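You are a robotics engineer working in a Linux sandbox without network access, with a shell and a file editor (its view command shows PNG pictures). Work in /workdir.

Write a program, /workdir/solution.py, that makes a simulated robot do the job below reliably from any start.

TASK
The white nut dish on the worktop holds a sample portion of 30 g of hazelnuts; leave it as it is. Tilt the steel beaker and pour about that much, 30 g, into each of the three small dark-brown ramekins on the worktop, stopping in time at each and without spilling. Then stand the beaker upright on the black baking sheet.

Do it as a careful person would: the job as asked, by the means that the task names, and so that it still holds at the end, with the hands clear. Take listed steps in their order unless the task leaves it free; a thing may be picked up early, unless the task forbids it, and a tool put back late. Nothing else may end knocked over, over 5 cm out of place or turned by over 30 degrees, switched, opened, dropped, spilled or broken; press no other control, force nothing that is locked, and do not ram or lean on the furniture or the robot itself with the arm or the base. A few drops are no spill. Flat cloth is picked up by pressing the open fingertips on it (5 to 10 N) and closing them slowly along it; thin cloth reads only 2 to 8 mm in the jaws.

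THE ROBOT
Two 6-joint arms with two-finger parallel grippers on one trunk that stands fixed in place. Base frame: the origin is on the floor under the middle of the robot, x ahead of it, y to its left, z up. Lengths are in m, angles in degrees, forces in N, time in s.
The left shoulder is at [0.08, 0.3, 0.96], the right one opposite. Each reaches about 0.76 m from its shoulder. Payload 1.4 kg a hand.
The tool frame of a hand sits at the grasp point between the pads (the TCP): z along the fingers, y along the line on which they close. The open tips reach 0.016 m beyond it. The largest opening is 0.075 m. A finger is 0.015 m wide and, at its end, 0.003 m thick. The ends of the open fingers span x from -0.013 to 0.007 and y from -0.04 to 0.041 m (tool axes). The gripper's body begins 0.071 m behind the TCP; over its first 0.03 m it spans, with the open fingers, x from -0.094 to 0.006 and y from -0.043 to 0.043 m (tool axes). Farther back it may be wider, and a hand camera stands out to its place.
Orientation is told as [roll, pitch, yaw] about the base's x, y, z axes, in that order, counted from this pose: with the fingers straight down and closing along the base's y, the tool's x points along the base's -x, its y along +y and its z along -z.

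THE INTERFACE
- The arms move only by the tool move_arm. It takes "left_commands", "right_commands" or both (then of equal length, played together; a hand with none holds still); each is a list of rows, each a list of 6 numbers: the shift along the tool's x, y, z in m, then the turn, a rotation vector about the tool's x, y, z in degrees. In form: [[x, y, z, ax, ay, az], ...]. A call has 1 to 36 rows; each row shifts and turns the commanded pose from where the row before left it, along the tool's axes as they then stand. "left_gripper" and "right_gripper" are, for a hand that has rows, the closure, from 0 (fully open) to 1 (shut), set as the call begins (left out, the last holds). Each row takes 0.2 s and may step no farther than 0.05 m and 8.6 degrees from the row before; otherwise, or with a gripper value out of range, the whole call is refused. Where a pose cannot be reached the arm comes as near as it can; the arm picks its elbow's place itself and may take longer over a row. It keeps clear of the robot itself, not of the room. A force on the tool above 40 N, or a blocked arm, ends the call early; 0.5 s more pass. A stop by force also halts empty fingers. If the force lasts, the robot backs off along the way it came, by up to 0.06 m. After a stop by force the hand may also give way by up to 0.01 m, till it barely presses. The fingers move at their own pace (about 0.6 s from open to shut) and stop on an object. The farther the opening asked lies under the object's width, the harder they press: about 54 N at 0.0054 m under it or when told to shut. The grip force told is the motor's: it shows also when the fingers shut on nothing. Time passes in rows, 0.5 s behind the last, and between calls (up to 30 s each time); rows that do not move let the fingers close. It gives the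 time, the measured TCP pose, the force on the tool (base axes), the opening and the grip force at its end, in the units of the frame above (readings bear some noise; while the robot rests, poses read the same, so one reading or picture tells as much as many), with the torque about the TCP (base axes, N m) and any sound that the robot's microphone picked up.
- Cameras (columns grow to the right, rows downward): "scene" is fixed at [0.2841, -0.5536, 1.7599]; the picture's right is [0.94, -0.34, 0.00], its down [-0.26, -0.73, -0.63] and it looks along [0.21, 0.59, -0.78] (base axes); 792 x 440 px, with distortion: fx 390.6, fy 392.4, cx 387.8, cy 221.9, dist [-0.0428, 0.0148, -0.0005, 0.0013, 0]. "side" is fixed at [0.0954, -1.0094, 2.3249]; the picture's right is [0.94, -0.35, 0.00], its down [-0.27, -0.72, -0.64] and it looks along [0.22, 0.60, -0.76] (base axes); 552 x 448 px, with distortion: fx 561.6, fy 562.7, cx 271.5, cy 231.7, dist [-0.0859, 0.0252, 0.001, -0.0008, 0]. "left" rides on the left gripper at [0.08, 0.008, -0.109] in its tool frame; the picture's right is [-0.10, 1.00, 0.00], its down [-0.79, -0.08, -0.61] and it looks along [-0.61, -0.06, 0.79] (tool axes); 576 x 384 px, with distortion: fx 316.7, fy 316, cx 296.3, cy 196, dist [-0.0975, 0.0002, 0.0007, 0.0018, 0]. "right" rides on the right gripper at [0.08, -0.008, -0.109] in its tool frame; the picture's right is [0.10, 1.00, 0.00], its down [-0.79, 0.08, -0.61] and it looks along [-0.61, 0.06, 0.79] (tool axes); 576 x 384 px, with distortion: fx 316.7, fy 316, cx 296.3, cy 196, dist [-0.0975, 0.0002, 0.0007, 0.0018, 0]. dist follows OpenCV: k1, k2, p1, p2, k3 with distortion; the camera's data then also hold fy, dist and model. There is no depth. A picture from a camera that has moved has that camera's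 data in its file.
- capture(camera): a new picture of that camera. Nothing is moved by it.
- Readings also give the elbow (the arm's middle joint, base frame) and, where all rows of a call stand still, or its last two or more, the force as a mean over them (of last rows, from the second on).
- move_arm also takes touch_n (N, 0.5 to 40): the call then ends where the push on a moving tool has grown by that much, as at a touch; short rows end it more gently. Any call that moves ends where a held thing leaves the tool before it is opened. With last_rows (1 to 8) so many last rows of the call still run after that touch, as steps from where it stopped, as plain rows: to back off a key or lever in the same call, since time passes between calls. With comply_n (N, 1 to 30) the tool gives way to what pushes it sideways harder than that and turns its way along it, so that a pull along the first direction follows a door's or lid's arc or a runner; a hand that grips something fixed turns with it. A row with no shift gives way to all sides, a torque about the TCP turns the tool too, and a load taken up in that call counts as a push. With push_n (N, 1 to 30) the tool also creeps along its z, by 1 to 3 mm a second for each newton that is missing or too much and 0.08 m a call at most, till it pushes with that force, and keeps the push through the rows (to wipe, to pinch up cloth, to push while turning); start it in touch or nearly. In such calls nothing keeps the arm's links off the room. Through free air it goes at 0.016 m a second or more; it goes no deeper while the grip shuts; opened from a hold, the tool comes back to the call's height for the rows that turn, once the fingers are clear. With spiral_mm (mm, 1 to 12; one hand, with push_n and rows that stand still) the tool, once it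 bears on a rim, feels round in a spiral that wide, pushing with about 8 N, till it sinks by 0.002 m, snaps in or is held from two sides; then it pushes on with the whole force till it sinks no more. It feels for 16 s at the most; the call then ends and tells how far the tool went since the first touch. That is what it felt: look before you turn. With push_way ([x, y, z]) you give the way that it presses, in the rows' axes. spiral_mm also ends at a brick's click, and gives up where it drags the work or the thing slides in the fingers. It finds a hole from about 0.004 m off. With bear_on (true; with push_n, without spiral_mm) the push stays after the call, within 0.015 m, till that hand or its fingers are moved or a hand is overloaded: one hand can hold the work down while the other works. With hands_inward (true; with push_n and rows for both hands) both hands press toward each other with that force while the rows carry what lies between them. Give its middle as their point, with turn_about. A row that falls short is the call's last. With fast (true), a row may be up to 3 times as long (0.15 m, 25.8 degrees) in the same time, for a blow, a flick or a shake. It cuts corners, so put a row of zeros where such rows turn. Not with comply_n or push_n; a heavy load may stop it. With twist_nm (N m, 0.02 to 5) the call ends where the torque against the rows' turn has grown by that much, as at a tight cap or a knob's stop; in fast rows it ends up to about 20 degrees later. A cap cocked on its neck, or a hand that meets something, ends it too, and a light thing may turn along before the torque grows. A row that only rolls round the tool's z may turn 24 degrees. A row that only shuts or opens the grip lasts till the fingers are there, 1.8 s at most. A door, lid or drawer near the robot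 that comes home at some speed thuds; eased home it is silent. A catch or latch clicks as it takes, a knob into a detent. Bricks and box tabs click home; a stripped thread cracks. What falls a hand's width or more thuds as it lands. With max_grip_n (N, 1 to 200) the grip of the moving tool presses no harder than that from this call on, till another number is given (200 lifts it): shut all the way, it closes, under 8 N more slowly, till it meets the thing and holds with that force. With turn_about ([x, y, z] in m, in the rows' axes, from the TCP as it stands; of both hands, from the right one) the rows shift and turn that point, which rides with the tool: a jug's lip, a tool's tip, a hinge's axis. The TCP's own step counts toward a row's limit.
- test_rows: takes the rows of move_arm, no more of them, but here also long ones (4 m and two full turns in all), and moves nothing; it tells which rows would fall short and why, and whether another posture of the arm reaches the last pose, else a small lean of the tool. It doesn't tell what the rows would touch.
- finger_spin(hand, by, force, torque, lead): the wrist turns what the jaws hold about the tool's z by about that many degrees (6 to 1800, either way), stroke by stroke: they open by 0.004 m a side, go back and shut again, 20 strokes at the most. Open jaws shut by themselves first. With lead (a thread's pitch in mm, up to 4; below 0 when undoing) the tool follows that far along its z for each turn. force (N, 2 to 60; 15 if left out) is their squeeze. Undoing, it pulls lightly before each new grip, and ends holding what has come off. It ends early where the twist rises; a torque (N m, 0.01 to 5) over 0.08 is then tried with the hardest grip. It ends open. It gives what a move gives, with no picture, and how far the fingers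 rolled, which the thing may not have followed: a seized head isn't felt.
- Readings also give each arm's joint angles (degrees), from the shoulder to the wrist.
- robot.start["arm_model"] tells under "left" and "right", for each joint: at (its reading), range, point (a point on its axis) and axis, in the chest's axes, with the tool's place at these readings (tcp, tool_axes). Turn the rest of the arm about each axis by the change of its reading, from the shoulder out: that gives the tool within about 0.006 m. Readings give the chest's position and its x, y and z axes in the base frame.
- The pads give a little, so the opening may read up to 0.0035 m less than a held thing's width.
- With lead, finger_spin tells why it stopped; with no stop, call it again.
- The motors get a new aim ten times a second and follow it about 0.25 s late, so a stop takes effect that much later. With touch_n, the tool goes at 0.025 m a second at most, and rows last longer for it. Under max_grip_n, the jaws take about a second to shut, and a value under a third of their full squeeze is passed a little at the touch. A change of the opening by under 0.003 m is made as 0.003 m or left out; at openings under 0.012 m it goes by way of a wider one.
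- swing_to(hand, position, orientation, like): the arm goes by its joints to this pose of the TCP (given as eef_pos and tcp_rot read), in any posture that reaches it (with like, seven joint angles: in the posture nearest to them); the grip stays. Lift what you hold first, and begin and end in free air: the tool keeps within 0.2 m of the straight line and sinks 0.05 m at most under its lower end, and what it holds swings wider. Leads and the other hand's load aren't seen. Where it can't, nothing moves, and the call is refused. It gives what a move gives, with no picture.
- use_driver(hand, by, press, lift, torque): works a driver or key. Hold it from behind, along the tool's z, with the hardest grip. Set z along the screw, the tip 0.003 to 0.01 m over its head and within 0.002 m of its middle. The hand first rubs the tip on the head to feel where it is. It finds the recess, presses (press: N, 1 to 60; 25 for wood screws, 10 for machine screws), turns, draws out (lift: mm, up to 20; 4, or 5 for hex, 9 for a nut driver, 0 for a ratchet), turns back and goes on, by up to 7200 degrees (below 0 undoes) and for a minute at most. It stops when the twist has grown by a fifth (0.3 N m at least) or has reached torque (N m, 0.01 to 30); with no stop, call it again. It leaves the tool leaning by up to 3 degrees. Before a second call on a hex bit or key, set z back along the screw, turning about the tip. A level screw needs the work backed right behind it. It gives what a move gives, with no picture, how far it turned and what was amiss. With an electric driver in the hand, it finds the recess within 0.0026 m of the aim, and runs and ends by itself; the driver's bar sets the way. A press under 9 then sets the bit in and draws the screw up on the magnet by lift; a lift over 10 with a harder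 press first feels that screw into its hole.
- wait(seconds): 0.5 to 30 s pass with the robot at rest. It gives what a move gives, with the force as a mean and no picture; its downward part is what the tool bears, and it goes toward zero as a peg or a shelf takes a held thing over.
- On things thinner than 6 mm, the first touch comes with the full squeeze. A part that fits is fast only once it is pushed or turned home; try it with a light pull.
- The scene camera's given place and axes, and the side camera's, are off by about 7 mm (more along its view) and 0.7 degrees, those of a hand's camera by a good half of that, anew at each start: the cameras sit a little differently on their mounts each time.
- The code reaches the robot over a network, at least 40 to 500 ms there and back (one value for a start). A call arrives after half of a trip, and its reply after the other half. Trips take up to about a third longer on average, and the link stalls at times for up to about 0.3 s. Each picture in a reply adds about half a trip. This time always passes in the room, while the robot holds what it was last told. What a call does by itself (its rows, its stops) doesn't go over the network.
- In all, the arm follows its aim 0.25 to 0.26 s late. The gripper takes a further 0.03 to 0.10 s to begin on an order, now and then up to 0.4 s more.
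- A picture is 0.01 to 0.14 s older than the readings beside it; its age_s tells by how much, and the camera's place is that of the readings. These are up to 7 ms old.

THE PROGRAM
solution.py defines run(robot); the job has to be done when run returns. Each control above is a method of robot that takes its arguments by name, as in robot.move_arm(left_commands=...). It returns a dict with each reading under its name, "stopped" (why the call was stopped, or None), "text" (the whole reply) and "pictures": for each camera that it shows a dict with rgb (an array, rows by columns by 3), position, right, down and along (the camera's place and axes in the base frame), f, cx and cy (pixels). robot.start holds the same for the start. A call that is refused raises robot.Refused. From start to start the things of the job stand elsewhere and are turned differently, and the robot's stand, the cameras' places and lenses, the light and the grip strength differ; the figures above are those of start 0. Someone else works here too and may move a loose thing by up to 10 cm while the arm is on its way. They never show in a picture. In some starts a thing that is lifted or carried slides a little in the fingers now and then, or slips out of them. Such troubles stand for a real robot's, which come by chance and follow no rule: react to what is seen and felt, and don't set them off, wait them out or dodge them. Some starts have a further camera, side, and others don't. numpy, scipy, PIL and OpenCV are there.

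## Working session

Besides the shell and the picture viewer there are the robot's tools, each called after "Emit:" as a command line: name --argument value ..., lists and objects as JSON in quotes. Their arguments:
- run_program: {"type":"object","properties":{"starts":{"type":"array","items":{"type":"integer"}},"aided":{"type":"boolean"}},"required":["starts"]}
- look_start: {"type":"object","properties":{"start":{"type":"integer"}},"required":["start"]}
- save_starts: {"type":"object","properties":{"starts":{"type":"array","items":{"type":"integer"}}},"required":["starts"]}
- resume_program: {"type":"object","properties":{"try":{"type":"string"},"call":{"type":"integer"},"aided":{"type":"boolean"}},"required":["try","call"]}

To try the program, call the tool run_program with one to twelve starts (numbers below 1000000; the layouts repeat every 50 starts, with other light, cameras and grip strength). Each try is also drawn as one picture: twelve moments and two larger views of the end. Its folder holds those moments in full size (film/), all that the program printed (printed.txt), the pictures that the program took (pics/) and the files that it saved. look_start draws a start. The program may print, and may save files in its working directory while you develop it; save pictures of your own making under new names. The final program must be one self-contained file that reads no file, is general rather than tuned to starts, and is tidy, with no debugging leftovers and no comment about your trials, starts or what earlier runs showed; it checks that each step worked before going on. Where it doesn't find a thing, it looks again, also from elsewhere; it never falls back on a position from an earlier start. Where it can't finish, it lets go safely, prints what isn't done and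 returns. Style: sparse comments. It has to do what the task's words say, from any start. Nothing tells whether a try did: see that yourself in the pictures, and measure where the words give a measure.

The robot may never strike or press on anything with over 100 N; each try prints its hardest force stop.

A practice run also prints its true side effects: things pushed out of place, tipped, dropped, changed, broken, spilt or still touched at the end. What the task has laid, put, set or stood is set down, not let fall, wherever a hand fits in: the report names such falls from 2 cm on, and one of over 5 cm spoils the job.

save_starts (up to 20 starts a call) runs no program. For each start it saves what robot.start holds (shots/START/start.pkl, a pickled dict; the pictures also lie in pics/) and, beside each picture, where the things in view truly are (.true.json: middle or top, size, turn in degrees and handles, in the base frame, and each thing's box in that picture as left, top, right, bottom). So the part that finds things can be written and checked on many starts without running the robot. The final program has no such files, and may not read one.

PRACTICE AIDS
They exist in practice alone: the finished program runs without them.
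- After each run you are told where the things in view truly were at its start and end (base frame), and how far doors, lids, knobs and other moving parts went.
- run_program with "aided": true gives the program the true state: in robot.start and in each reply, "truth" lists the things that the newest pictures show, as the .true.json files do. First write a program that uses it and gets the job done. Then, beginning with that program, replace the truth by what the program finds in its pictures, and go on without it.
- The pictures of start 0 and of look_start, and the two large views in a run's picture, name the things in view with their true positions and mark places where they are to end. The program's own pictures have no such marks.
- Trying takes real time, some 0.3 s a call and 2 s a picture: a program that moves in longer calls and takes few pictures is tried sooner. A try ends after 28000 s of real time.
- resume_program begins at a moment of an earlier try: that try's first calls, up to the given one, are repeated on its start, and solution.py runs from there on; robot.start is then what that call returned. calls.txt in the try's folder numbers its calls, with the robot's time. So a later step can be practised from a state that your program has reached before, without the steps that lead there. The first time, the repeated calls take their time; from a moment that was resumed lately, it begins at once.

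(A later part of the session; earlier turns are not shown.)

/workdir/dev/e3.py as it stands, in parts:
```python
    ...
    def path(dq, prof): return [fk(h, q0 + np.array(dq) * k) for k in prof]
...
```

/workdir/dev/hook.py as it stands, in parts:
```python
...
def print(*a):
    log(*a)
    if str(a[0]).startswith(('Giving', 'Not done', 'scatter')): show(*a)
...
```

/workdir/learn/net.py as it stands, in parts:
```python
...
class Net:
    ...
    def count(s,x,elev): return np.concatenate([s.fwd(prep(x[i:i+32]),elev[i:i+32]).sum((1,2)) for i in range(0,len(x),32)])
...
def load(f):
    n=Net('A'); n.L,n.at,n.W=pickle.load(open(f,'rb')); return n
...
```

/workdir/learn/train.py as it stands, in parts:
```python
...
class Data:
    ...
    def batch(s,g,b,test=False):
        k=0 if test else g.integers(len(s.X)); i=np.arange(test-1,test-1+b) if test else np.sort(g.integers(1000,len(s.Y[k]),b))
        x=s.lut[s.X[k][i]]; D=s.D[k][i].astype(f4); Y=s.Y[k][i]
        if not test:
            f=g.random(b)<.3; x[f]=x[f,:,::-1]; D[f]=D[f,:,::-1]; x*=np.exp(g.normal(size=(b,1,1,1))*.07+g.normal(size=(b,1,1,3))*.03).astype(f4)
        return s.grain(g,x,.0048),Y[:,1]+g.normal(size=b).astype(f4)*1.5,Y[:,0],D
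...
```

```bash
cd /workdir; cat dev/hook.py dev/w1.py dev/w2.py dev/scatter.py; cat learn/synth.py learn/gen.py learn/train.py learn/net.py learn/build.py learn/ev.py
```

```text
import time, pickle
np.set_printoptions(precision=4, suppress=True, linewidth=170)
show = print
def log(*a):
    with open('log.txt', 'a') as f: show(*a, file=f)
def print(*a):
    log(*a)
    if str(a[0]).startswith(('Giving', 'Not done', 'scatter')): show(*a)
class Spy:
    """dev wrapper: logs calls and saves pictures"""
    def __init__(s, robot):
        s._r = robot; s.start = robot.start; s.Refused = robot.Refused; s.n = 0; s.last = robot.start; s.tag = ''; s.truth = robot.start.get('truth'); s.t0 = time.time(); s.calls = 0; s.extra = None
    def __getattr__(s, k):
        f = getattr(s._r, k)
        def g(**a):
            t = time.time(); r = f(**a); s.calls += 1
            if r.get('truth'): s.truth = r['truth']
            if k == 'capture':
                s.n += 1
                pickle.dump(dict(r, readings={k: v for k, v in s.last.items() if k not in ('pictures', 'text', 'arm_model', 'truth')}, extra=s.extra, call=s.calls, grip=s.__dict__.get('grip')), open('snap_%03d_%s_%s.pkl' % (s.n, a['camera'], s.tag), 'wb'))
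            elif 'clock' in r:
                s.last = r
                odd = [l[:110] for l in r['text'].split('\n') if l and not l.startswith(('left joints allow', 'right joints allow', 'left_', 'right_', 'chest', 'clock', 'truth', 'stops so far'))]
                if (odd and s.calls > 2 and not s.tag.startswith(('grab', 'count'))) or r['stopped']: print('   !!', s.calls, (r['stopped'] or ' / '.join(odd))[:120])
            return r
        return g
def things(robot, name):
    return [t for t in robot.truth if t['name'] == name]
def note(robot, arm, tag):
    print('%-10s call %d t %.0f real %.0f' % (tag, robot.calls, robot.last['clock'], time.time() - robot.t0), 'dq', (arm.measured - arm.q).round(1), 'miss', (1000 * arm.miss()).round(1), 'load %.3f open %.4f' % (arm.load, arm.opening))


real_run = run
BEFORE = AFTER = None
MAXCALLS = 420
def run(robot):
    spy = Spy(robot); state = {}; short = []
    def wrap(cls, name, before=None, after=None):
        f = getattr(cls, name)
        def g(self, *a, **k):
            if before: before(self, *a, **k)
            r = f(self, *a, **k)
            if after: after(self, r, *a, **k)
            return r
        setattr(cls, name, g)
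    def tag(t, extra=None): spy.tag, spy.extra = t, extra
    def mm(v): return str((1000 * np.asarray(v)).round().astype(int).tolist()).replace(' ', '')
    def at(): return 'c%d' % spy.calls
    def gr(h): return 'o%.1f d%.0f a%.0f sw%.0f oh%.0f' % (1000 * h.opening, 1000 * h.grip.depth, 1000 * h.grip.ahead, h.grip.swing, 1000 * h.grip.overhang) if h.grip else 'none'
    def cap(j):
        if spy.calls > MAXCALLS: raise Hopeless('dev cap')
    def ramekin_tag(h, p, arrived=False): tag('%d_%s' % (state['k'], 't%s' % state['tilt'] if arrived else 'first'), p)
    def filled(j, r, h, k): log('fill', k, h.hand[0], at(), ' '.join(state['seq']), gr(h), state.get('stance')); short.append('%d:%.0f' % (k, j.grams[k]))
    wrap(Job, '__init__', after=lambda j, r, *a: state.update(job=j, k=9, seq=[]))
    wrap(Job, 'step', cap)
    wrap(Job, 'look_around', lambda j, **k: tag('far'), lambda j, r, **k: log('far', at(), mm(j.ramekins), mm(j.beaker), mm(j.sheet.middle)))
    wrap(Hand, 'see_beaker', lambda h, p: tag('beaker', np.r_[p[:2], TOP + BEAKER_HEIGHT + h.rise]))
    wrap(Hand, 'see_standing', lambda h, m, *a, **k: tag('standing', m))
    wrap(Hand, 'see_sheet', lambda h, p: tag('sheet', np.r_[p[:2], TOP + h.rise]))
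    wrap(Hand, 'see_held', lambda h: setattr(spy, 'grip', (h.grip.mouth.copy(), h.grip.axis.copy())))
    wrap(Hand, 'grasp', after=lambda h, r, m, hd, g: (log('grasp', h.hand, at(), mm(m), mm(r - m), 'stretch %.2f rise %.3f' % (h.grip.stretch, h.rise), gr(h)), short.append(h.hand[0].upper())))
    wrap(Hand, 'lift', lambda h, *a: tag('lift'), lambda h, r, *a: log('lift', at(), 'load %.2f' % h.load, gr(h)))
    wrap(Hand, 'put', lambda h, m, hd, **k: (tag('put'), state.update(g=gr(h))), lambda h, r, m, hd, **k: log('put', h.hand, at(), mm(m), mm(r - m), state['g']))
    wrap(Hand, 'see_ramekin', ramekin_tag)
    wrap(Hand, 'shake', lambda h, rim, st, tilt, *a, **k: state.update(tilt='%g' % round(tilt, 1), stance=st))
    wrap(Hand, 'portion', after=lambda h, r, rim: state['seq'].append('%s:%.0f' % (state.get('tilt', ''), r) if state.get('tilt') != state.get('shown') else '%.0f' % r) or state.update(shown=state.get('tilt')))
    wrap(Job, 'fill', lambda j, h, k: state.update(k=k, seq=[], tilt=''), filled)
    if BEFORE: BEFORE(spy)
    real_run(spy)
    show(' '.join(short), at(), 't%.0f' % spy.last['clock'], 'real %.0f' % (time.time() - spy.t0))
    if AFTER: AFTER(spy, state['job'])
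def AFTER(spy, job):
    if not job.holder and job.ramekins is not None and not job.unfilled and spy.calls < 150:
        spy.tag = 'end'; spy.capture(camera='scene'); show('weighing', job.grams.round(1), job.grams.sum().round(1))
        job.left.leave(); scatter_all(spy, job.ramekins + job.shift)


def scatter_all(robot, places):
    """practice only: empties the ramekins one by one with the left hand, to count what they held"""
    h = 'left'; A = Arm(robot, h); A.take(robot.last); A.restart()
    places = [np.array(p[:2]) for p in places]; x = min(p[0] for p in places) + 0.07
    order = sorted(range(len(places)), key=lambda k: np.hypot(*(places[k] - [.06, .3])))
    for n, k in enumerate(order):
        rim = at_height(places[k], TOP + RAMEKIN_HEIGHT)
        A.load = 0; A.go(READY, looking_posture(h, None, rim, 0.24), closure=0.55); robot.tag = 'grab%d' % k
        r = find_rim(A.picture(), rim, RAMEKIN_RADIUS)
        if r is None: print('scatter: not found', k); continue
        rim = r.place; hd = bearing(h, rim)
        for pitch in (45, 40, 35, 30):
            R = hand_axes(hd, pitch); wall = rim + 0.04 * R[:, 1] - 0.008 * UP
            if joint_room(inverse(h, wall + .04 * UP, R)) > 0: break
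        A.go(inverse(h, wall + .1 * UP, R), inverse(h, wall + .04 * UP, R)); A.settle(); A.go(inverse(h, wall, R), stride=.015); A.follow([A.q] * 3, closure=1.0)
        A.load = .15; held = A.opening
        try:
            A.go(inverse(h, wall + .14 * UP - .04 * R[:, 2], R), stride=.03)
            def at(y, p, roll, z=1.13): return inverse(h, np.array([x, y, z]), hand_axes(bearing(h, [x, y]), p, -roll))
            if n:
                y0 = (0.60, 0.26)[n - 1]
                A.go(at(y0, pitch - 15, 0), at(y0, pitch - 25, 45))
                A.go(at(y0 - .05, pitch - 32, 75), at(y0 - .13, pitch - 45, 110), at(y0 - .16, -17, 116), stride=.02, angle=6); A.follow([A.q] * 4)
                A.go(at(y0 - .16, 10, 0, 1.2))
            A.go(inverse(h, np.array([.06, .72, 1.14]), hand_axes(90, 40)))
            A.go(np.array([90, 20, 40, -55, 0, 0.])); A.go(np.array([90, 20, 70, 50, 0, 0.])); A.follow([A.q] * 3, closure=0.0)
            if n:
                A.load = 0; t = np.array([x, y0 - .13, TOP]); eye, cam = camera_mount(h)
                for p in (110, 100, 90, 80, 70):
                    R = hand_axes(bearing(h, t), p); q = inverse(h, t - R @ (eye + .33 * unit(np.array([0, -.25, 1]) @ cam)), R)
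                    if joint_room(q) > 0: break
                A.go(q); robot.tag = 'count%d' % k; robot.extra = t; A.picture()
        except Trouble as e: print('scatter', k, e)
        if not .001 < held < .02: print('scatter: bad grip', k, held)
import os; os.environ['OPENBLAS_NUM_THREADS']='1'
import numpy as np, cv2
cv2.setNumThreads(1)
f4=np.float32
import json
P=dict(el=24.,win=2.,alb=.3,green=.29,spec=.08,sheen=.03,deep=.04,limb=.4,halo=.35,reach=13.,rad=5.05,fat=1.15,ao2=.3,blur=.55,amb=.04,shine=12.,noise=.005,vary=.15,tall=1.3)
if os.path.exists('/workdir/learn/P.json'): P.update(json.load(open('/workdir/learn/P.json')))
def unit(v): return v/np.linalg.norm(v,axis=-1,keepdims=True)
class Bowl:   # mm, origin at the middle of the rim
    def __init__(s,g):
        s.R=41.3+g.normal()*.3; s.D=36+g.normal()*.4; s.r0=16+g.normal()*1.0; s.p=2.75+g.normal()*.1
    def z(s,r): return -s.D+s.D*(np.maximum(r-s.r0,0)/(s.R-s.r0))**s.p
    def dz(s,r): return s.D*s.p/(s.R-s.r0)*(np.maximum(r-s.r0,0)/(s.R-s.r0))**(s.p-1)
    def hit(s,o,d,t0=.5,t1=95):
        lo=np.full(len(o),t0,f4); hi=np.full(len(o),t1,f4)
        for _ in range(10):
            t=(lo+hi)/2; p=o+d*t[:,None]; m=p[:,2]>s.z(np.hypot(p[:,0],p[:,1])); lo=np.where(m,t,lo); hi=np.where(m,hi,t)
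        return lo
    def normal(s,p):
        r=np.hypot(p[:,0],p[:,1])+1e-6; k=s.dz(r)/r; return unit(np.stack([-k*p[:,0],-k*p[:,1],np.ones_like(r)],1)).astype(f4)
T=np.arange(-38,38.01,.8); GX,GY=np.meshgrid(T,T,indexing='ij'); GR=np.hypot(GX,GY)
def heap(g,B,n,d=12.):
    r=np.linspace(0,B.R+6,80); k=B.dz(r); c=1/np.hypot(1,k); H=np.interp(GR,r-d/2*k*c,B.z(r)+d/2*c,right=60); H[GR>36.5]=80
    aim=g.normal(size=2)*6; spread=g.uniform(7,15); stick=g.uniform(.1,.5); out=[]
    for _ in range(n):
        if g.random()<.25: aim=aim*.6+g.normal(size=2)*4.5
        p=aim+g.normal(size=2)*spread; p*=min(1,33/np.hypot(*p)); i,j=np.rint((p+38)/.8).astype(int)
        jump=int(g.choice([2,5,8,12,16]))
        W=H[max(i-jump,0):i+jump+1,max(j-jump,0):j+jump+1]; a,b=np.unravel_index((W+g.random(W.shape)*.6).argmin(),W.shape); i,j=max(i-jump,0)+a,max(j-jump,0)+b
        mu=stick*g.uniform(.5,1.5)
        for _ in range(60):
            W=H[max(i-2,0):i+3,max(j-2,0):j+3]; a,b=np.unravel_index(W.argmin(),W.shape); a,b=max(i-2,0)+a,max(j-2,0)+b
            if H[i,j]-H[a,b]<=mu*.8*np.hypot(a-i,b-j): break
            i,j=a,b
        c=np.array([T[i],T[j],H[i,j]]); out.append(c); q=(d*g.uniform(.96,1.03))**2-(GX-c[0])**2-(GY-c[1])**2
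        H=np.maximum(H,np.where(q>0,c[2]+np.sqrt(np.maximum(q,0)),-99))
    return np.array(out,f4).reshape(-1,3)
def dirs(az,el): az,el=np.radians(az),np.radians(el); return np.stack([np.cos(el)*np.cos(az),np.cos(el)*np.sin(az),np.sin(el)],-1)
def lights(g,k):
    """directions, irradiance colours, lobe widths; k scales the randomness"""
    L=[];C=[];W=[]
    def add(d,power,tint,w): L.extend(d); C.extend([power/len(d)*tint]*len(d)); W.extend([w]*len(d))
    az=g.uniform(0,360) if k>.9 else g.choice([175,175,175,175,5,270,220])+g.normal()*22; el=P['el']+g.normal()*6*k
    cool=np.exp(np.array([-1,0,1])*(.18+g.normal()*.12*k))
    add(dirs(az+np.array([-14,0,14,-14,0,14])*g.uniform(.7,1.4),el+np.array([-6,-6,-6,6,6,6])*P['tall']*g.uniform(.7,1.3)+g.normal(size=6)*2),P['win']*np.exp(g.normal(0,.6*k)),cool,g.uniform(.12,.2))
    if g.random()<.75:
        n=g.integers(1,4); a=g.uniform(0,360); add(dirs(a+g.normal(size=n)*25,g.uniform(25,65)+g.normal(size=n)*6),np.exp(g.normal(-3.2+1.2*k,k)),np.exp(np.array([1,0,-1])*g.uniform(-.05,.25)),g.uniform(.05,.12))
    if g.random()<.12: add(dirs(np.array([az+g.normal()*25]),np.array([g.uniform(15,50)])),np.exp(g.normal(0,.7)),np.exp(np.array([1,0,-1])*.1),.06)
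    d=dirs(g.uniform(0,360)+np.arange(13)*137.5,np.degrees(np.arcsin(.3+.68*(np.arange(13)+.5)/13))); b=dirs(g.uniform(0,360),g.uniform(25,80)); p=np.exp(g.normal(-1.0,.5*k))/13
    for v in d: add([v],p*np.exp(g.normal()*.5*k)*(1-.8*np.clip((v@b-.6)/.25,0,1)),np.exp(np.array([.3,.5,-1])*g.uniform(0,.2)*k),g.uniform(.25,.4))
    L,C,W=np.array(L,f4),np.array(C,f4),np.array(W,f4); L[:,2]=np.maximum(L[:,2],.05); return L,C/(C*L[:,2:]).sum(0),W
def spheres(o,d,c,r):
    if not len(c): return np.full(len(o),1e9,f4),np.zeros(len(o),int)
    b=d@c.T-(o*d).sum(1)[:,None]; q=b*b-((o*o).sum(1)[:,None]-2*o@c.T+(c*c).sum(1)-r*r)
    t=np.where((q>0)&(b>0),b-np.sqrt(np.maximum(q,0)),f4(1e9)); k=t.argmin(1); return t[np.arange(len(o)),k],k
def rimfree(B,p,L):
    t=np.maximum(-p[:,2:],0)/L[:,2]; r=np.hypot(p[:,:1]+t*L[:,0],p[:,1:2]+t*L[:,1]); return np.clip((B.R-r)/(1+.22*t)+.5,0,1)
def light(B,p,n,L,C,c,r,soft,d=None,shine=10,own=None):
    v=rimfree(B,p,L)*np.maximum(n@L.T,0)
    if len(c):
        o=p+n*.3; D2=(o*o).sum(1)[:,None]-2*o@c.T+(c*c).sum(1)-r*r; cl=c@L.T; ol=o@L.T
        if own is not None: D2[own]=1e4
        for k in range(len(L)):
            m=np.flatnonzero(v[:,k]>.02); b=np.maximum(cl[:,k]-ol[m,k,None],0); v[m,k]*=np.clip((D2[m]-b*b).min(1)/soft+.3,0,1)
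    if d is None: return v@C
    h=(n@L.T-(n*d).sum(1)[:,None])/np.sqrt(np.maximum(2-2*d@L.T,1e-3))
    return v@C,(v*np.exp((np.minimum(h,1)-1)*shine))@C
M=88
def render(g,B,c,rad,alb,Ls,look,elev,dist,back=None):
    L,C,W=Ls; eye=(dirs(-90.,elev)*dist).astype(f4); t=((np.arange(M)+.5)/M*2-1)*44*(1+g.normal()*.006); u,v=np.meshgrid(t+g.normal()*.3,-t+g.normal()*.4)
    rr=np.hypot(u,v); m=rr<B.R; o=np.stack([u[m],v[m],0*u[m]],1).astype(f4); d=unit(o-eye); tb=B.hit(o,d,0); tn,k=spheres(o-40*d,d,c,rad); tn-=40; nut=tn<tb
    p=o+d*np.minimum(tn,tb)[:,None]; n=B.normal(p)
    if nut.any(): n[nut]=unit(p[nut]-c[k[nut]])
    E,SP=light(B,p,n,L,C,c,rad*look['fat'],look['soft'],d,look['shine'],(np.flatnonzero(nut),k[nut]))
    ao=1
    if len(c):
        w=c[None]-p[:,None]; D=np.linalg.norm(w,axis=-1); ao=np.exp(-look['ao']*(np.maximum((w*n[:,None]).sum(-1)/D,0)*(rad/D)**2).sum(1))[:,None]
    amb=look['amb']*np.array([1,.6,.45],f4)*np.exp(p[:,2:]/30)*ao
    a=np.tile(look['bowl'],(len(p),1)); a[nut]=alb[k[nut]]
    deep=np.where(nut[:,None],np.exp(np.minimum(p[:,2:]+8,0)*look['deep']),1)
    col=a*(E+amb)*deep*ao**look['ao2']+np.where(nut[:,None],(look['sheen']*E*.5+look['spec']*SP)*deep,0)
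    col=col*np.where(nut[:,None],np.clip(-(n*d).sum(1,keepdims=True),0,1)**look['limb'],1)
    if back is not None:
        b=~nut; pb,nb,db=p[b],n[b],d[b]; rf=db-2*(db*nb).sum(1)[:,None]*nb; ratio=np.ones((b.sum(),1),f4)
        if len(c):
            bb=np.maximum(rf@c.T-(pb*rf).sum(1)[:,None],0); q=np.sqrt(np.maximum((pb*pb).sum(1)[:,None]-2*pb@c.T+(c*c).sum(1)-bb*bb,0)); free=np.clip((q-rad)/(.6+bb*look['rough'])+.5,0,1).prod(1)[:,None]
            E0=light(B,pb,nb,L,C,c[:0],rad,1); halo=np.exp(-look['halo']*np.exp(-(D[b]/look['reach'])**2).sum(1))[:,None]
            ratio=(look['mix']*free+(1-look['mix'])*(E[b].sum(1,keepdims=True)+.05)/(E0.sum(1,keepdims=True)+.05))*ao[b]**look['ao3']*halo
        im=back.copy(); x=im[m]; x[b]*=ratio; x[nut]=col[nut]/.6; im[m]=x; return im
    b=~nut; pb,nb,db=p[b],n[b],d[b]; cos=-(db*nb).sum(1); rf=db+2*cos[:,None]*nb; F=(.04+.96*(1-np.clip(cos,0,1))**5)[:,None]*look['gloss']
    t2=B.hit(pb+nb*.3,rf); p2=pb+rf*t2[:,None]; out=np.clip(p2[:,2:]/look['blur']+.5,0,1)
    env=(np.exp((rf@L.T-1)/W**2*2)/(W*W))@C+look['dome']
    n2=B.normal(p2); r2=rf-2*(rf*n2).sum(1,keepdims=True)*n2
    wall=look['bowl']*((rimfree(B,p2,L)*np.maximum(n2@L.T,0))@C)+.05*rimfree2(B,p2,r2)*((np.exp((r2@L.T-1)/(W*1.3)**2*2)/(W*1.3)**2)@C)
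    S=out*env+(1-out)*wall
    if len(c):
        bb=np.maximum(rf@c.T-(pb*rf).sum(1)[:,None],0); q=np.sqrt(np.maximum((pb*pb).sum(1)[:,None]-2*pb@c.T+(c*c).sum(1)-bb*bb,0)); S=S*np.clip((q-rad)/(.6+bb*look['rough'])+.5,0,1).prod(1)[:,None]*ao[b]**look['ao3']
    col[b]+=F*S
    im=np.zeros((M,M,3),f4); im[:]=look['bowl']*g.uniform(.8,2.5)+g.uniform(0,.1); im[rr>44]=.6; im[m]=col
    return im/.6
def rimfree2(B,p,r):
    t=np.maximum(-p[:,2],0)/np.maximum(r[:,2],1e-3); return (np.clip((B.R-np.hypot(p[:,0]+t*r[:,0],p[:,1]+t*r[:,1]))/6+.5,0,1)*(r[:,2]>0))[:,None]
def looks(g,k):
    e=lambda s:np.exp(g.normal()*s*k)
    return dict(bowl=(np.array([.085,.024*e(.12),.011*e(.2)])*e(.25)).astype(f4),nut=P['alb']*np.array([1,P['green']*e(.12),P['green']*.41*e(.2)])*e(.35),halo=P['halo']*e(.6),reach=P['reach']*e(.2),shine=P['shine']*e(.5),spec=P['spec']*e(.7),limb=P['limb']*e(.7),mix=g.uniform(.3,.8),fat=P['fat']*e(.06),soft=g.uniform(10,24),ao=2*e(.3),ao2=P['ao2']*e(.5),ao3=.5*e(.6),amb=P['amb']*e(.6),
                deep=P['deep']*e(.5),sheen=P['sheen']*e(.6),gloss=e(.35),blur=g.uniform(3,10),dome=.08*e(.6),rough=g.uniform(.1,.35))
def decode(x,k=.006,ga=.5): return ((np.maximum(x,0)*((1+k)**ga-k**ga)+k**ga)**(1/ga)-k).astype(f4)
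import pickle
EMPTY=[(decode(cv2.GaussianBlur(e[0],(0,0),.6)),e[1]) for e in pickle.load(open('/workdir/learn/empties.pkl','rb'))]
def camera(g,im,elev,K):
    """linear light -> picture values over the worktop's value, 64 x 64"""
    s=P['blur']*g.uniform(.55,1.5); im=cv2.GaussianBlur(im,(0,0),s,sigmaY=s/np.sin(np.radians(elev)))
    x=im*np.exp(.1+g.normal()*.25*K-(g.uniform(0,1.6) if g.random()<.1 else 0)+g.normal(size=3)*.05*K).astype(f4); toe=g.uniform(.0,.004)*K; x=np.maximum(x,0); x=x*x/(x+toe+1e-9); k=.005*np.exp(g.normal()*.5*K); ga=.5+g.normal()*.035*K
    x=((x+k)**ga-k**ga)/((1+k)**ga-k**ga); x=np.minimum(x,g.uniform(1.3,2.6)); gr=x.mean(-1,keepdims=True); x=gr+(x-gr)*(1+g.normal()*.12*K)
    return cv2.resize(x.astype(f4),(64,64),interpolation=cv2.INTER_AREA)
def sample(g,views=1,n=None,K=None,c=None):
    K0=K
    B=Bowl(g)
    if n is None: n=int(g.choice([g.integers(0,8),g.integers(5,22),g.integers(18,38),g.integers(18,38),g.integers(30,60),g.integers(0,85)],p=[.12,.22,.26,.25,.11,.04]))
    if c is None: c=heap(g,B,n,12*(1+g.normal()*.008))
    out=[]
    for _ in range(views):
        K=K0 or g.choice([.4,.7,1.1],p=[.55,.3,.15]); look=looks(g,K); Ls=lights(g,K); a=g.uniform(0,7); cc=(c@np.array([[np.cos(a),np.sin(a),0],[-np.sin(a),np.cos(a),0],[0,0,1]])).astype(f4)
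        rad=(P['rad']*np.exp(g.normal()*.035+g.normal(size=n)*.075)).astype(f4); alb=(look['nut']*np.exp(g.normal(size=(n,1))*P['vary']+g.normal(size=(n,3))*.04)).astype(f4)
        elev=g.uniform(38,70); dist=g.uniform(195,250); back=None
        if K<1 or g.random()<.6:
            back,e0=EMPTY[g.integers(len(EMPTY))]; elev=np.clip(e0+g.normal()*4+(g.uniform(0,12) if g.random()<.3 else 0),38,72)
            back=cv2.warpAffine(back[:,::g.choice([1,-1],p=[.7,.3])],cv2.getRotationMatrix2D((43.5,43.5),g.normal()*14,1),(M,M),borderMode=cv2.BORDER_REFLECT)
            back=back*np.exp(cv2.resize(g.normal(size=(3,3)).astype(f4),(M,M),interpolation=cv2.INTER_CUBIC)*.25*K+g.normal()*.15*K)[...,None].astype(f4)
        im=camera(g,render(g,B,cc,rad,alb,Ls,look,elev,dist,back),elev,K)
        eye=dirs(-90.,elev)*dist; r=cc-eye; uv=(eye+r*(-eye[2]/r[:,2:]))[:,:2]/44*[1,-1]
        out.append((im,elev,uv,cc))
    return n,out
def noisy(g,x):
    s=np.exp(g.normal(np.log(P['noise']),.45)); z=g.normal(size=x.shape).astype(f4)*.6+g.normal(size=x.shape[:2]+(1,)).astype(f4)*.8
    return np.maximum(x+cv2.GaussianBlur(z,(0,0),.55)*1.7*s+g.normal()*.003+.002,0)
import sys; sys.path.insert(0,'/workdir/learn')
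from synth import *
seed,N=int(sys.argv[1]),int(sys.argv[2]); g=np.random.default_rng(seed)
X=np.lib.format.open_memmap(f'x{seed}.npy','w+','u1',(N,64,64,3)); D=np.zeros((N,16,16),'f2'); Y=np.zeros((N,2),'f4'); t=(np.arange(16)+.5)/8-1; i=0
while i<N:
    n,out=sample(g,2)
    for im,elev,uv,cc in out[:N-i]:
        X[i]=np.rint(np.sqrt(np.clip(im/2.6,0,1))*255); Y[i]=n,elev
        if n:
            r=np.hypot(*uv.T); uv=uv*np.minimum(1,.88/np.maximum(r,1e-6))[:,None]
            a,b=[np.exp(-.5*((t-uv[:,k,None])/.11)**2) for k in (0,1)]; D[i]=(b/b.sum(1,keepdims=True)).T@(a/a.sum(1,keepdims=True))
        i+=1
X.flush(); np.savez(f'y{seed}.npz',D=D,Y=Y)
import sys,time,glob; sys.path.insert(0,'/workdir/learn')
from net import *
class Data:
    def __init__(s,seeds):
        s.X=[np.load(f'/workdir/learn/x{k}.npy',mmap_mode='r') for k in seeds]; Z=[np.load(f'/workdir/learn/y{k}.npz') for k in seeds]; s.D=[z['D'] for z in Z]; s.Y=[z['Y'] for z in Z]
        g=np.random.default_rng(0); z=g.normal(size=(600,64,3)).astype(f4)*.6+g.normal(size=(600,64,1)).astype(f4)*.8; z=np.tile(z,(1,1,1))
        s.noise=cv2.GaussianBlur(g.normal(size=(700,700,3)).astype(f4)*.6+g.normal(size=(700,700,1)).astype(f4)*.8,(0,0),.55)*1.7; s.lut=((np.arange(256)/255)**2*2.6).astype(f4)
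    def grain(s,g,x,level):
        for im in x:
            i,j=g.integers(0,636,2); im+=s.noise[i:i+64,j:j+64]*f4(level*np.exp(g.normal()*.55))+f4(g.normal()*.003+.002)
        return x
    def batch(s,g,b,test=False):
        k=0 if test else g.integers(len(s.X)); i=np.arange(test-1,test-1+b) if test else np.sort(g.integers(1000,len(s.Y[k]),b))
        x=s.lut[s.X[k][i]]; D=s.D[k][i].astype(f4); Y=s.Y[k][i]
        if not test:
            f=g.random(b)<.3; x[f]=x[f,:,::-1]; D[f]=D[f,:,::-1]; x*=np.exp(g.normal(size=(b,1,1,1))*.07+g.normal(size=(b,1,1,3))*.03).astype(f4)
        return s.grain(g,x,.0048),Y[:,1]+g.normal(size=b).astype(f4)*1.5,Y[:,0],D
def synth_grad(d,n,D,wd):
    e=d.sum((1,2))-n; sc=1+n/16; return (2*wd*(d-D)/np.sqrt(sc)[:,None,None]+(np.clip(e/sc,-1.5,1.5)/sc)[:,None,None]).astype(f4)
def test(net,data):
    g=np.random.default_rng(0); x,el,n,_=data.batch(g,1000,1); e=net.count(x,el)-n; m=(n>19)&(n<37)
    return 'synth 20-36: bias %.2f sd %.2f | <8: %.2f'%(e[m].mean(),e[m].std(),np.sqrt(np.mean(e[n<8]**2)))
if __name__=='__main__':
    arch,steps,out=sys.argv[1],int(sys.argv[2]),sys.argv[3]; data=Data([int(a) for a in sys.argv[4].split(',')]); net=load(arch) if arch.endswith('.pkl') else Net(arch); opt=Adam(net.W); g=np.random.default_rng(steps); t=time.time(); b=16
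    print(sum(w.size for w in net.W),'weights')
    for it in range(steps):
        x,el,n,D=data.batch(g,b); d=net.fwd(prep(x),el); f=it/steps
        opt.step(net.W,net.back(synth_grad(d,n,D,6*(1-.7*f))/b),2e-3*min(1,(it+1)/300)*(.01+.99*(1-f)))
        if (it+1)%(steps//10)==0: print(it+1,int(time.time()-t),test(net,data),flush=True); net.save(out)
import os; os.environ.setdefault('OPENBLAS_NUM_THREADS','1')
import numpy as np, cv2, pickle
from numpy.lib.stride_tricks import as_strided
cv2.setNumThreads(1); f4=np.float32
U,V=np.meshgrid(*[(np.arange(64)+.5)/32-1]*2); MASK=(np.hypot(U,V)<.94)[...,None].astype(f4)
MIX=np.array([[.4,1.,0.],[.4,-1.,.7],[.2,0.,-.7]],f4)
def prep(x): return (np.log((np.maximum(x,0)+.03)/.15).astype(f4)@MIX)*MASK
def cols(x,k,s,d):
    p=(d*(k-1)+1-s)//2; x=np.pad(x,((0,0),(p,p),(p,p),(0,0))); b,h,w,c=x.shape; o=(h-d*(k-1)-1)//s+1; t=x.strides
    return as_strided(x,(b,o,o,k,k,c),(t[0],t[1]*s,t[2]*s,t[1]*d,t[2]*d,t[3])).reshape(b*o*o,k*k*c),o
def uncols(gy,W,shape,k,s,d):
    b,h,w,c=shape; p=(d*(k-1)+1-s)//2; o=gy.shape[1]
    if s==1: 
        C,_=cols(gy,k,1,d); return (C@W.reshape(k,k,c,-1)[::-1,::-1].transpose(0,1,3,2).reshape(-1,c)).reshape(shape)
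    G=np.zeros((b,h+2*p,w+2*p,c),f4); g2=gy.reshape(-1,gy.shape[-1]); W=W.reshape(k,k,c,-1)
    for i in range(k):
        for j in range(k): G[:,i*d:i*d+o*s:s,j*d:j*d+o*s:s]+=(g2@W[i,j].T).reshape(b,o,o,c)
    return G[:,p:p+h,p:p+w]
u16,v16=np.meshgrid(*[(np.arange(16)+.5)/8-1]*2)
ARCH={'A':[(4,2,1,12),(4,2,1,20),(3,1,1,20),(3,1,2,16),(3,1,3,12)],'B':[(4,2,1,16),(3,1,1,16),(4,2,1,24),(3,1,1,24),(3,1,2,24),(3,1,3,16)]}
class Net:
    def __init__(s,arch,seed=0):
        g=np.random.default_rng(seed); s.L=ARCH[arch]; s.at=[i for i,l in enumerate(s.L) if l[1]==2][-1]+1; s.W=[]; c=3
        for i,(k,_,_,o) in enumerate(s.L):
            c+=3*(i==s.at); s.W+=[(g.normal(size=(k*k*c,o))*np.sqrt(1.8/(k*k*c))).astype(f4),np.zeros(o,f4)]; c=o
        s.W+=[(g.normal(size=(c,1))*.05).astype(f4),np.zeros(1,f4)]
    def fwd(s,x,elev):
        s.keep=[]; b=len(x)
        for i,(k,st,d,o) in enumerate(s.L):
            if i==s.at: x=np.concatenate([x,np.stack(np.broadcast_arrays(u16,v16,((elev-50)/10)[:,None,None]),-1).astype(f4)],-1)
            C,n=cols(x,k,st,d); y=C@s.W[2*i]; y+=s.W[2*i+1]; m=np.where(y>0,f4(1),f4(.1)); y*=m; s.keep.append((C,x.shape,m)); x=y.reshape(b,n,n,o)
        s.top=x; return ((x@s.W[-2])[...,0]+s.W[-1])*f4(.25)
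    def back(s,gd):
        gd=gd*f4(.25); G=[None]*len(s.W); G[-2]=s.top.reshape(-1,s.top.shape[-1]).T@gd.reshape(-1,1); G[-1]=gd.sum()[None]; gy=gd[...,None]*s.W[-2][:,0]
        for i in range(len(s.L))[::-1]:
            C,shape,m=s.keep[i]; k,st,d,o=s.L[i]; g=gy.reshape(-1,o)*m; G[2*i]=C.T@g; G[2*i+1]=g.sum(0)
            if i:
                gy=uncols(g.reshape(gy.shape),s.W[2*i],shape,k,st,d)
                if i==s.at: gy=gy[...,:-3]
        return G
    def count(s,x,elev): return np.concatenate([s.fwd(prep(x[i:i+32]),elev[i:i+32]).sum((1,2)) for i in range(0,len(x),32)])
    def save(s,f): pickle.dump((s.L,s.at,s.W),open(f,'wb'))
def load(f):
    n=Net('A'); n.L,n.at,n.W=pickle.load(open(f,'rb')); return n
class Adam:
    def __init__(s,W): s.m=[0*w for w in W]; s.v=[0*w for w in W]; s.t=0; s.norm=None
    def step(s,W,G,lr,wd=.02):
        s.t+=1; n=np.sqrt(sum((g*g).sum() for g in G)); s.norm=n if s.norm is None else .98*s.norm+.02*min(n,2*s.norm); k=min(1,2*s.norm/n)
        for w,g,m,v in zip(W,G,s.m,s.v):
            g=g*k; m+=.1*(g-m); v+=.005*(g*g-v); w-=(lr*(m/(1-.9**s.t)/(np.sqrt(v/(1-.995**s.t))+1e-8)+wd*w)).astype(f4)
"""build.py net.pkl gain -> src/d_heap.py and src/f_zz_weights.py"""
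import sys,base64,textwrap; sys.path.insert(0,'/workdir/learn')
from net import *
net=load(sys.argv[1]); gain=float(sys.argv[2]); L=list(net.L)+[(1,1,1,1)]; W=[w.astype('f8') for w in net.W]; W[-2]*=.25*1.08*gain; W[-1]*=.25*1.08*gain
out=[];layers=[]
for i,(k,s,d,o) in enumerate(L):
    w=W[2*i].reshape(k,k,-1,o).transpose(2,0,1,3).reshape(-1,o); a=np.vstack([w,W[2*i+1]])
    if i<len(L)-1:   # equalise channels, fold into the next layer
        c=np.abs(a).max(0); c=np.maximum(c/c.max(),.05); a=a/c
        kn=L[i+1][0]; nx=W[2*i+2].reshape(kn*kn,-1,L[i+1][3]); nx[:,:o]*=c[:,None]; W[2*i+2]=nx.reshape(-1,L[i+1][3])
    sc=float('%.4g'%(np.abs(a).max()*1.001)); out.append(np.rint(a/sc*127).astype('i1').ravel()); layers.append((k,s,d,o,sc))
txt=base64.b85encode(np.concatenate(out).tobytes()).decode()
open('/workdir/src/d_heap.py','w').write(open('/workdir/learn/heap_head.py').read().replace('number == 2','number == %d'%net.at))
open('/workdir/src/f_zz_weights.py','w').write('\n\n# The nut counter: kernel size, stride, dilation, outputs and weight scale of each layer, then the weights as bytes.\n\nNET_LAYERS = (\n'+''.join('    %r,\n'%(l,) for l in layers)+')\nNET_WEIGHTS = """\n'+'\n'.join(txt[i:i+120] for i in range(0,len(txt),120))+'\n"""\n')
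import sys; sys.path.insert(0,'/workdir/learn')
from net import *; from real import *
exec(open('/workdir/dev/labels.py').read())
L16={6:27,10:32,14:24,16:34,20:34,25:36,28:33}; L17={4:189,20:102,6:86,10:92,14:74,16:105,25:73,28:86,38:106,32:73}
R=runs()
def groups():
    """(name, grams, [list of views per ramekin])"""
    G=[]
    for k,g in LABELS.items():
        V=R[k]; G.append((k,g,[[v for v in V if v['tag'] in ('F','Fa','Fb','Fc')] or V[-1:]]))
    for s,g in L16.items(): G.append((f'016_{s}',g,[[v for v in R[f'016_start{s}'] if v['tag']=='2_F']]))
    for s,g in L17.items(): G.append((f'017_{s}',g,[[v for v in R[f'017_start{s}'] if v['tag']==f'{k}_F'] for k in range(3)]))
    return G
def cnt(net,V): return net.count(np.array([small(v) for v in V]),np.array([v['elev'] for v in V],f4))*1.08
if __name__=='__main__':
    nets=[load(f) for f in sys.argv[1:]]; np.set_printoptions(precision=1,suppress=True,linewidth=170); E=[]
    for name,g,parts in groups():
        c=[[cnt(n,p) for p in parts] for n in nets]; tot=[sum(x.mean() for x in cc) for cc in c]
        print(name,g,np.array(tot),'|',*c[0]); 
        if g<120: E.append(np.array(tot)/g)
    print(np.mean(E,0).round(3).tolist(),np.std(E,0).round(3).tolist())
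    V=[v for k in R for v in R[k] if re.search('empty|E',v['tag'])]
    for n in nets: c=cnt(n,V); print('empty',np.percentile(c,[0,5,50,95,100]))
```

```bash
cd /workdir; cat learn/real.py learn/cmp.py learn/P.json; echo; cat dev/labels.py dev/elev.py dev/nuts.py dev/bv.py; tail -4 learn/b.log; ls runs | tr '\n' ' ' | cut -c1-600; ls runs/034_start14 | tr '\n' ' ' | cut -c1-1500
```

```text
import glob,pickle,re,os,numpy as np,cv2
def small(v): return cv2.resize(np.nan_to_num(v['I'].astype('f4')/v['w'],nan=.1).astype('f4'),(64,64),interpolation=cv2.INTER_AREA)
def runs(pat='0'):
    return {r.split('/')[-2]:pickle.load(open(r,'rb')) for r in sorted(glob.glob(f'/workdir/runs/{pat}*/views.pkl'))}
def empties():
    out=[]
    for name,V in runs().items():
        for tag in sorted({v['tag'] for v in V if re.search('empty|E',v['tag'])}):
            W=[v for v in V if v['tag']==tag]; I=np.mean([v['I'].astype('f4')/v['w'] for v in W],0)
            if np.isnan(I[np.hypot(*np.meshgrid(*[np.linspace(-1,1,177)]*2))<.95]).any() or W[0]['q']<.85 or not .19<W[0]['dist']<.26: continue
            out.append((cv2.resize(np.nan_to_num(I,nan=.6).astype('f4'),(88,88),interpolation=cv2.INTER_AREA),W[0]['elev'],name,tag))
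    return out
if __name__=='__main__':
    E=empties(); pickle.dump(E,open('/workdir/learn/empties.pkl','wb')); print(len(E))
    X=[cv2.putText(np.ascontiguousarray((np.clip(e[0]/.8,0,1)**.6*255).astype('u1')[...,::-1]),e[2][1:3]+'_'+e[2][9:]+e[3][0],(0,10),0,.35,(255,0,0)) for e in E]
    while len(X)%17: X.append(X[0]*0)
    cv2.imwrite('/workdir/m.png',np.vstack([np.hstack(X[i:i+17]) for i in range(0,len(X),17)]))
import sys; sys.path.insert(0,'/workdir/learn')
import synth as S
exec(open('/workdir/dev/lib.py').read())
def tile(x,t):
    i=cv2.resize(np.ascontiguousarray((np.clip(np.nan_to_num(x)[...,::-1]/.6,0,1)**.55*255).astype('u1')),(250,250),interpolation=cv2.INTER_CUBIC); cv2.putText(i,t,(2,14),0,.5,(255,0,0),2); return i
ims=[]; g=np.random.default_rng(int(sys.argv[1]))
for run,k,n in (('034_start14',2,23),('034_start14',1,27),('034_start84',1,30),('034_start84',2,34)):
    for pat in (f'right_{k}_t',f'grab{k}'):
        f=sorted(glob.glob(f'/workdir/runs/{run}/snap*{pat}*'))[-1]; P=snap(f)
        if 'grab' in pat:
            T=[t['centre'] for t in P.d['truth'] if t['name']=='ramekin']; e=at_height(min(T,key=lambda c:distance(c,e)),.961)
        else: e=np.array(P.d['extra'])
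        r=find_rim(P,e,RAMEKIN_RADIUS); ims.append(tile(cv2.resize(np.nan_to_num(bowl_view(r)).astype('f4'),(64,64),interpolation=cv2.INTER_AREA),'real %d: %.1f e%.0f'%(n,grams_in(r),np.degrees(np.arcsin(unit(P.eye-r.place)[2])))))
    for _ in range(4):
        while True:
            _,o=S.sample(g,1,n,.4)
            if o[0][1]<47: break
        ims.append(tile(S.noisy(g,o[0][0]),'synth %d'%n))
sheet(ims,6)
{"el": 23.0, "win": 3.0, "alb": 0.165, "green": 0.26254193363073375, "spec": 0.105, "sheen": 0.02840576605324232, "deep": 0.06, "limb": 0.37537364711485777, "halo": 0.2501929409853199, "reach": 11.055417019057685, "rad": 4.8, "fat": 1.108050906629131, "ao2": 0.2826659785937404, "blur": 0.377669291252548, "amb": 0.07, "shine": 11.044200976512975, "noise": 0.0055, "vary": 0.13685594302390863, "tall": 1.0571067205105202}
LABELS={'014_start0':65,'014_start3':39,'014_start4':56,'014_start7':7,
'015_start3':35,'015_start6':27,'015_start7':38,'015_start10':40,'015_start14':31,'015_start16':40,'015_start20':48,'015_start23':31,'015_start25':28,'015_start27':36,'015_start28':34}
exec(open('/workdir/dev/lib.py').read())
import json
R=[]
for f in sorted(glob.glob('/workdir/shots/*/start.pkl')):
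    s=int(f.split('/')[-2])
    if s>=40: continue
    T=json.load(open(glob.glob(f[:-9]+'pics/*scene.true.json')[0])); T=T if isinstance(T,list) else T['things']
    R+=[at_height(t['centre'],.961) for t in T if t['name']=='ramekin']
print(len(R))
def el(hand,q,r):
    p,A,_=forward(hand,q); return np.degrees(np.arcsin(unit(p+A@camera_mount(hand)[0]-r)[2]))
def best(hand,grip,r,away,spot,tilt,pitches,slants=(0,),rolls=(90,)):
    eye,camera=camera_mount(hand); sight=eye+away*unit(np.array([-SIDE[hand]*spot[0],spot[1],1])@camera); out=[(0,0,0,0)]
    for p in pitches:
      for sl in slants:
        for ro in rolls:
            hd=bearing(hand,r)+SIDE[hand]*sl
            A=grip.axes_for(hand,hd,p,tilt) if grip else hand_axes(hd,p,-SIDE[hand]*ro); q=inverse(hand,r-A@sight,A)
            if joint_room(q)>0: out.append((el(hand,q,r),p,sl,ro))
    return max(out)
if __name__=='__main__':
    g=Grip(-.3); Q=[0,10,25,50,75,100]
    RR=[r for r in R if can_fill('right',r)]; RL=[r for r in R if not can_fill('right',r)]; print(len(RR),len(RL))
    for hand,S in (('right',RR),('left',R),('left',RL)): print('now',hand,np.percentile([el(hand,ramekin_viewpoint(hand,g,r),r) for r in S],Q).round())
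    for hand,S in (('right',RR),('left',R),('left',RL)):
      for spot in ((.6,-.22),(.66,-.3)):
        for tilt in (60,69):
          b=np.array([best(hand,g,r,.22,spot,tilt,range(10,42,2),(0,-10,10)) for r in S]); print('held',hand,spot,tilt,np.percentile(b[:,0],Q).round(),np.median(b,0))
    for hand,S in (('left',R),('left',RR),('right',R)):
      for spot in ((.6,-.22),(.3,-.3),(0,-.3)):
          b=np.array([best(hand,None,r,.22,spot,0,range(10,70,3),(0,),(60,90,112)) for r in S]); print('free',hand,spot,np.percentile(b[:,0],Q).round(),np.median(b,0))
exec(open('/workdir/dev/lib.py').read())
ims=[]
for f in [f for p in sys.argv[1:] for f in sorted(glob.glob(f'/workdir/runs/{p}/snap*count*'))]:
    P=snap(f); t=np.array(P.d['extra']); o=np.arange(-.11,.11,.00045); im=P.sample(grid(t[0]+o,t[1]+o,TOP+.006)); im=np.nan_to_num(im/np.nanmedian(im,(0,1)),nan=1)
    red=cv2.GaussianBlur(im[...,0]-im[...,1:].mean(-1),(0,0),3); b=cv2.GaussianBlur(im[...,0],(0,0),3.5)-cv2.GaussianBlur(im[...,0],(0,0),8)
    dark=(im[...,1]<.68).astype('u1'); n,lab,st,c=cv2.connectedComponentsWithStats(dark)
    w=[(s[2]*.45,s[3]*.45) for s in st[1:] if 300<s[4]<900]
    print(f[-40:],np.round(w,1).tolist(),'dist %.3f'%np.linalg.norm(P.eye-t))
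    i=np.ascontiguousarray((np.clip(im[...,::-1]/1.1,0,1)**.8*255).astype('u1'))
    for k in range(0,220,10): cv2.line(i,(int(k/.45),0),(int(k/.45),6),(255,0,0))
    ims.append(i)
sheet(ims,3)
exec(open('/workdir/dev/lib.py').read())
# run pattern cols : the counter's views with its estimates
ims=[]
for spec in sys.argv[2:]:
    run,pat,n=spec.split(':')
    for f in sorted(glob.glob(f'/workdir/runs/{run}/snap*{pat}*'))[-int(n):]:
        P=snap(f); r=find_rim(P,np.array(P.d['extra']),RAMEKIN_RADIUS)
        if r is None: continue
        i=np.ascontiguousarray((np.clip(np.nan_to_num(bowl_view(r))[...,::-1]/.8,0,1)**.6*255).astype('u1'))
        i=cv2.resize(i,(250,250),interpolation=cv2.INTER_CUBIC)
        cv2.putText(i,'%s %s'%(run[9:],f.split('snap_')[1][:3]),(2,14),0,.5,(255,0,0),1); cv2.putText(i,'%.1f e%.0f'%(grams_in(r),np.degrees(np.arcsin(unit(P.eye-r.place)[2]))),(2,245),0,.5,(0,0,255),2); ims.append(i)
sheet(ims,int(sys.argv[1]))
14000 775 synth 20-36: bias -0.36 sd 2.35 | <8: 1.23
16000 882 synth 20-36: bias 0.28 sd 2.35 | <8: 0.96
18000 983 synth 20-36: bias 0.27 sd 2.41 | <8: 0.85
20000 1096 synth 20-36: bias 0.23 sd 2.29 | <8: 0.91
003_start0 004_start0 005_start0 006_start0 007_start0 008_start0 009_start0 010_start0 011_start0 012_start0 013_start3 013_start4 013_start6 013_start7 014_start0 014_start3 014_start4 014_start7 015_start10 015_start14 015_start16 015_start17 015_start20 015_start23 015_start25 015_start27 015_start28 015_start3 015_start6 015_start7 016_start10 016_start14 016_start16 016_start17 016_start20 016_start23 016_start25 016_start27 016_start28 016_start3 016_start6 016_start7 017_start10 017_start14 017_start16 017_start20 017_start24 017_start25 017_start28 017_start29 017_start32 017_start38 
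calls.txt film film.png log.txt pics printed.txt snap_001_scene_far.pkl snap_002_side_far.pkl snap_003_right_beaker.pkl snap_004_right_standing.pkl snap_005_right_lift.pkl snap_006_right_2_first.pkl snap_007_right_2_t83.pkl snap_008_right_2_t85.pkl snap_009_right_2_t87.pkl snap_010_right_2_t89.pkl snap_011_right_2_t91.pkl snap_012_right_2_t91.pkl snap_013_right_2_t87.9.pkl snap_014_right_2_t86.5.pkl snap_015_right_2_t86.5.pkl snap_016_right_2_t86.5.pkl snap_017_right_2_t86.5.pkl snap_018_right_2_t87.3.pkl snap_019_right_2_t87.3.pkl snap_020_right_2_t87.3.pkl snap_021_right_2_t88.1.pkl snap_022_right_2_t88.1.pkl snap_023_right_2_t88.1.pkl snap_024_right_2_t88.9.pkl snap_025_right_2_t88.9.pkl snap_026_right_2_t89.7.pkl snap_027_right_2_t89.7.pkl snap_028_right_2_t90.5.pkl snap_029_right_2_t90.5.pkl snap_030_right_2_t90.5.pkl snap_031_right_2_t91.3.pkl snap_032_right_2_t91.3.pkl snap_033_right_2_t91.3.pkl snap_034_right_2_t92.1.pkl snap_035_right_2_t92.1.pkl snap_036_right_2_t92.1.pkl snap_037_right_0_first.pkl snap_038_right_0_t92.1.pkl snap_039_right_0_t92.1.pkl snap_040_right_0_t94.pkl snap_041_right_0_t95.7.pkl snap_042_right_0_t95.7.pkl snap_043_right_0_t95.7.pkl snap_044_right_0_t91.9.pkl snap_045_right_0_t92.9.pkl snap_046_right_0_t93.9.pkl snap_047_right_0_t93.9.pkl snap_048_right_0_t92.6.pkl snap_049_right_0_t92.6.pkl snap_050_right_0_t92.6.pkl snap_051_right_0_t92.6.pkl snap_052_right_0_t92.6.pkl snap_053_right_0_t92.6.pkl snap_054_right_1_first.pkl snap_055_right_1_t9
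```

```bash
cd /workdir; cat > /tmp/e.py <<'E'
import sys; sys.path.insert(0,'/workdir/learn')
from train import *
net=load('/workdir/learn/b.pkl'); data=Data([1,2]); print([len(y) for y in data.Y], sum(w.size for w in net.W))
g=np.random.default_rng(0); x,el,n,_=data.batch(g,4000,1); e=net.count(x,el)-n; m=(n>22)&(n<38)
for a,b in ((35,44),(44,50),(50,56),(56,62),(62,75)):
    k=m&(el>a)&(el<=b); print(a,b,k.sum(),e[k].mean().round(2),e[k].std().round(2))
E
python /tmp/e.py; cat learn/g1.log | tail -3; python learn/cmp.py 1; cat dev/lib.py
```

```text
[40000, 40000] 23825
35 44 306 -0.19 2.47
44 50 629 -0.07 2.26
50 56 379 0.17 2.15
56 62 187 0.08 2.37
62 75 179 0.17 2.43
import pickle,glob,sys,re
for _f in ['a_kin','b_arm','c_pic','d_disc','d_far','d_side','d_heap','e_plan','f_zz_weights']: exec(open(f'/workdir/src/{_f}.py').read())
np.set_printoptions(precision=4,suppress=True,linewidth=170)
def snap(f):
    d=pickle.load(open(f,'rb')); cam=list(d['pictures'])[0]; P=Picture(d['pictures'][cam]); P.d=d; P.cam=cam
    if cam in SIDE:
        s=SIDE[cam]; a=d['readings'][cam+'_joint angles']; P.q=np.array([-s*a[0],a[1],a[3],a[4],s*(a[5]-90),s*a[6]]); P.pose=forward(cam,P.q)[:2]
    return P
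def one(run,pat): return snap(glob.glob(f'{run}/snap*{pat}.pkl')[0])
def show(P,g=0.6):
    im=P.rgb[:,:,::-1]*85/P.rgb.mean(); return np.ascontiguousarray((np.clip(im/220,0,1)**g*255).astype('u1'))
def dots(im,P,pts,c=(0,255,0),s=1):
    for p in P.project(np.reshape(pts,(-1,3))): cv2.circle(im,(int(p[0]*s*8+4*(s-1)),int(p[1]*s*8+4*(s-1))),8,c,-1,shift=3)
def sheet(ims,cols,f='/workdir/m.png',scale=1):
    ims=[cv2.resize(i,None,fx=scale,fy=scale,interpolation=cv2.INTER_AREA if scale<1 else cv2.INTER_CUBIC) for i in ims]
    while len(ims)%cols: ims.append(ims[0]*0)
    cv2.imwrite(f,np.vstack([np.hstack(ims[i:i+cols]) for i in range(0,len(ims),cols)]))
```

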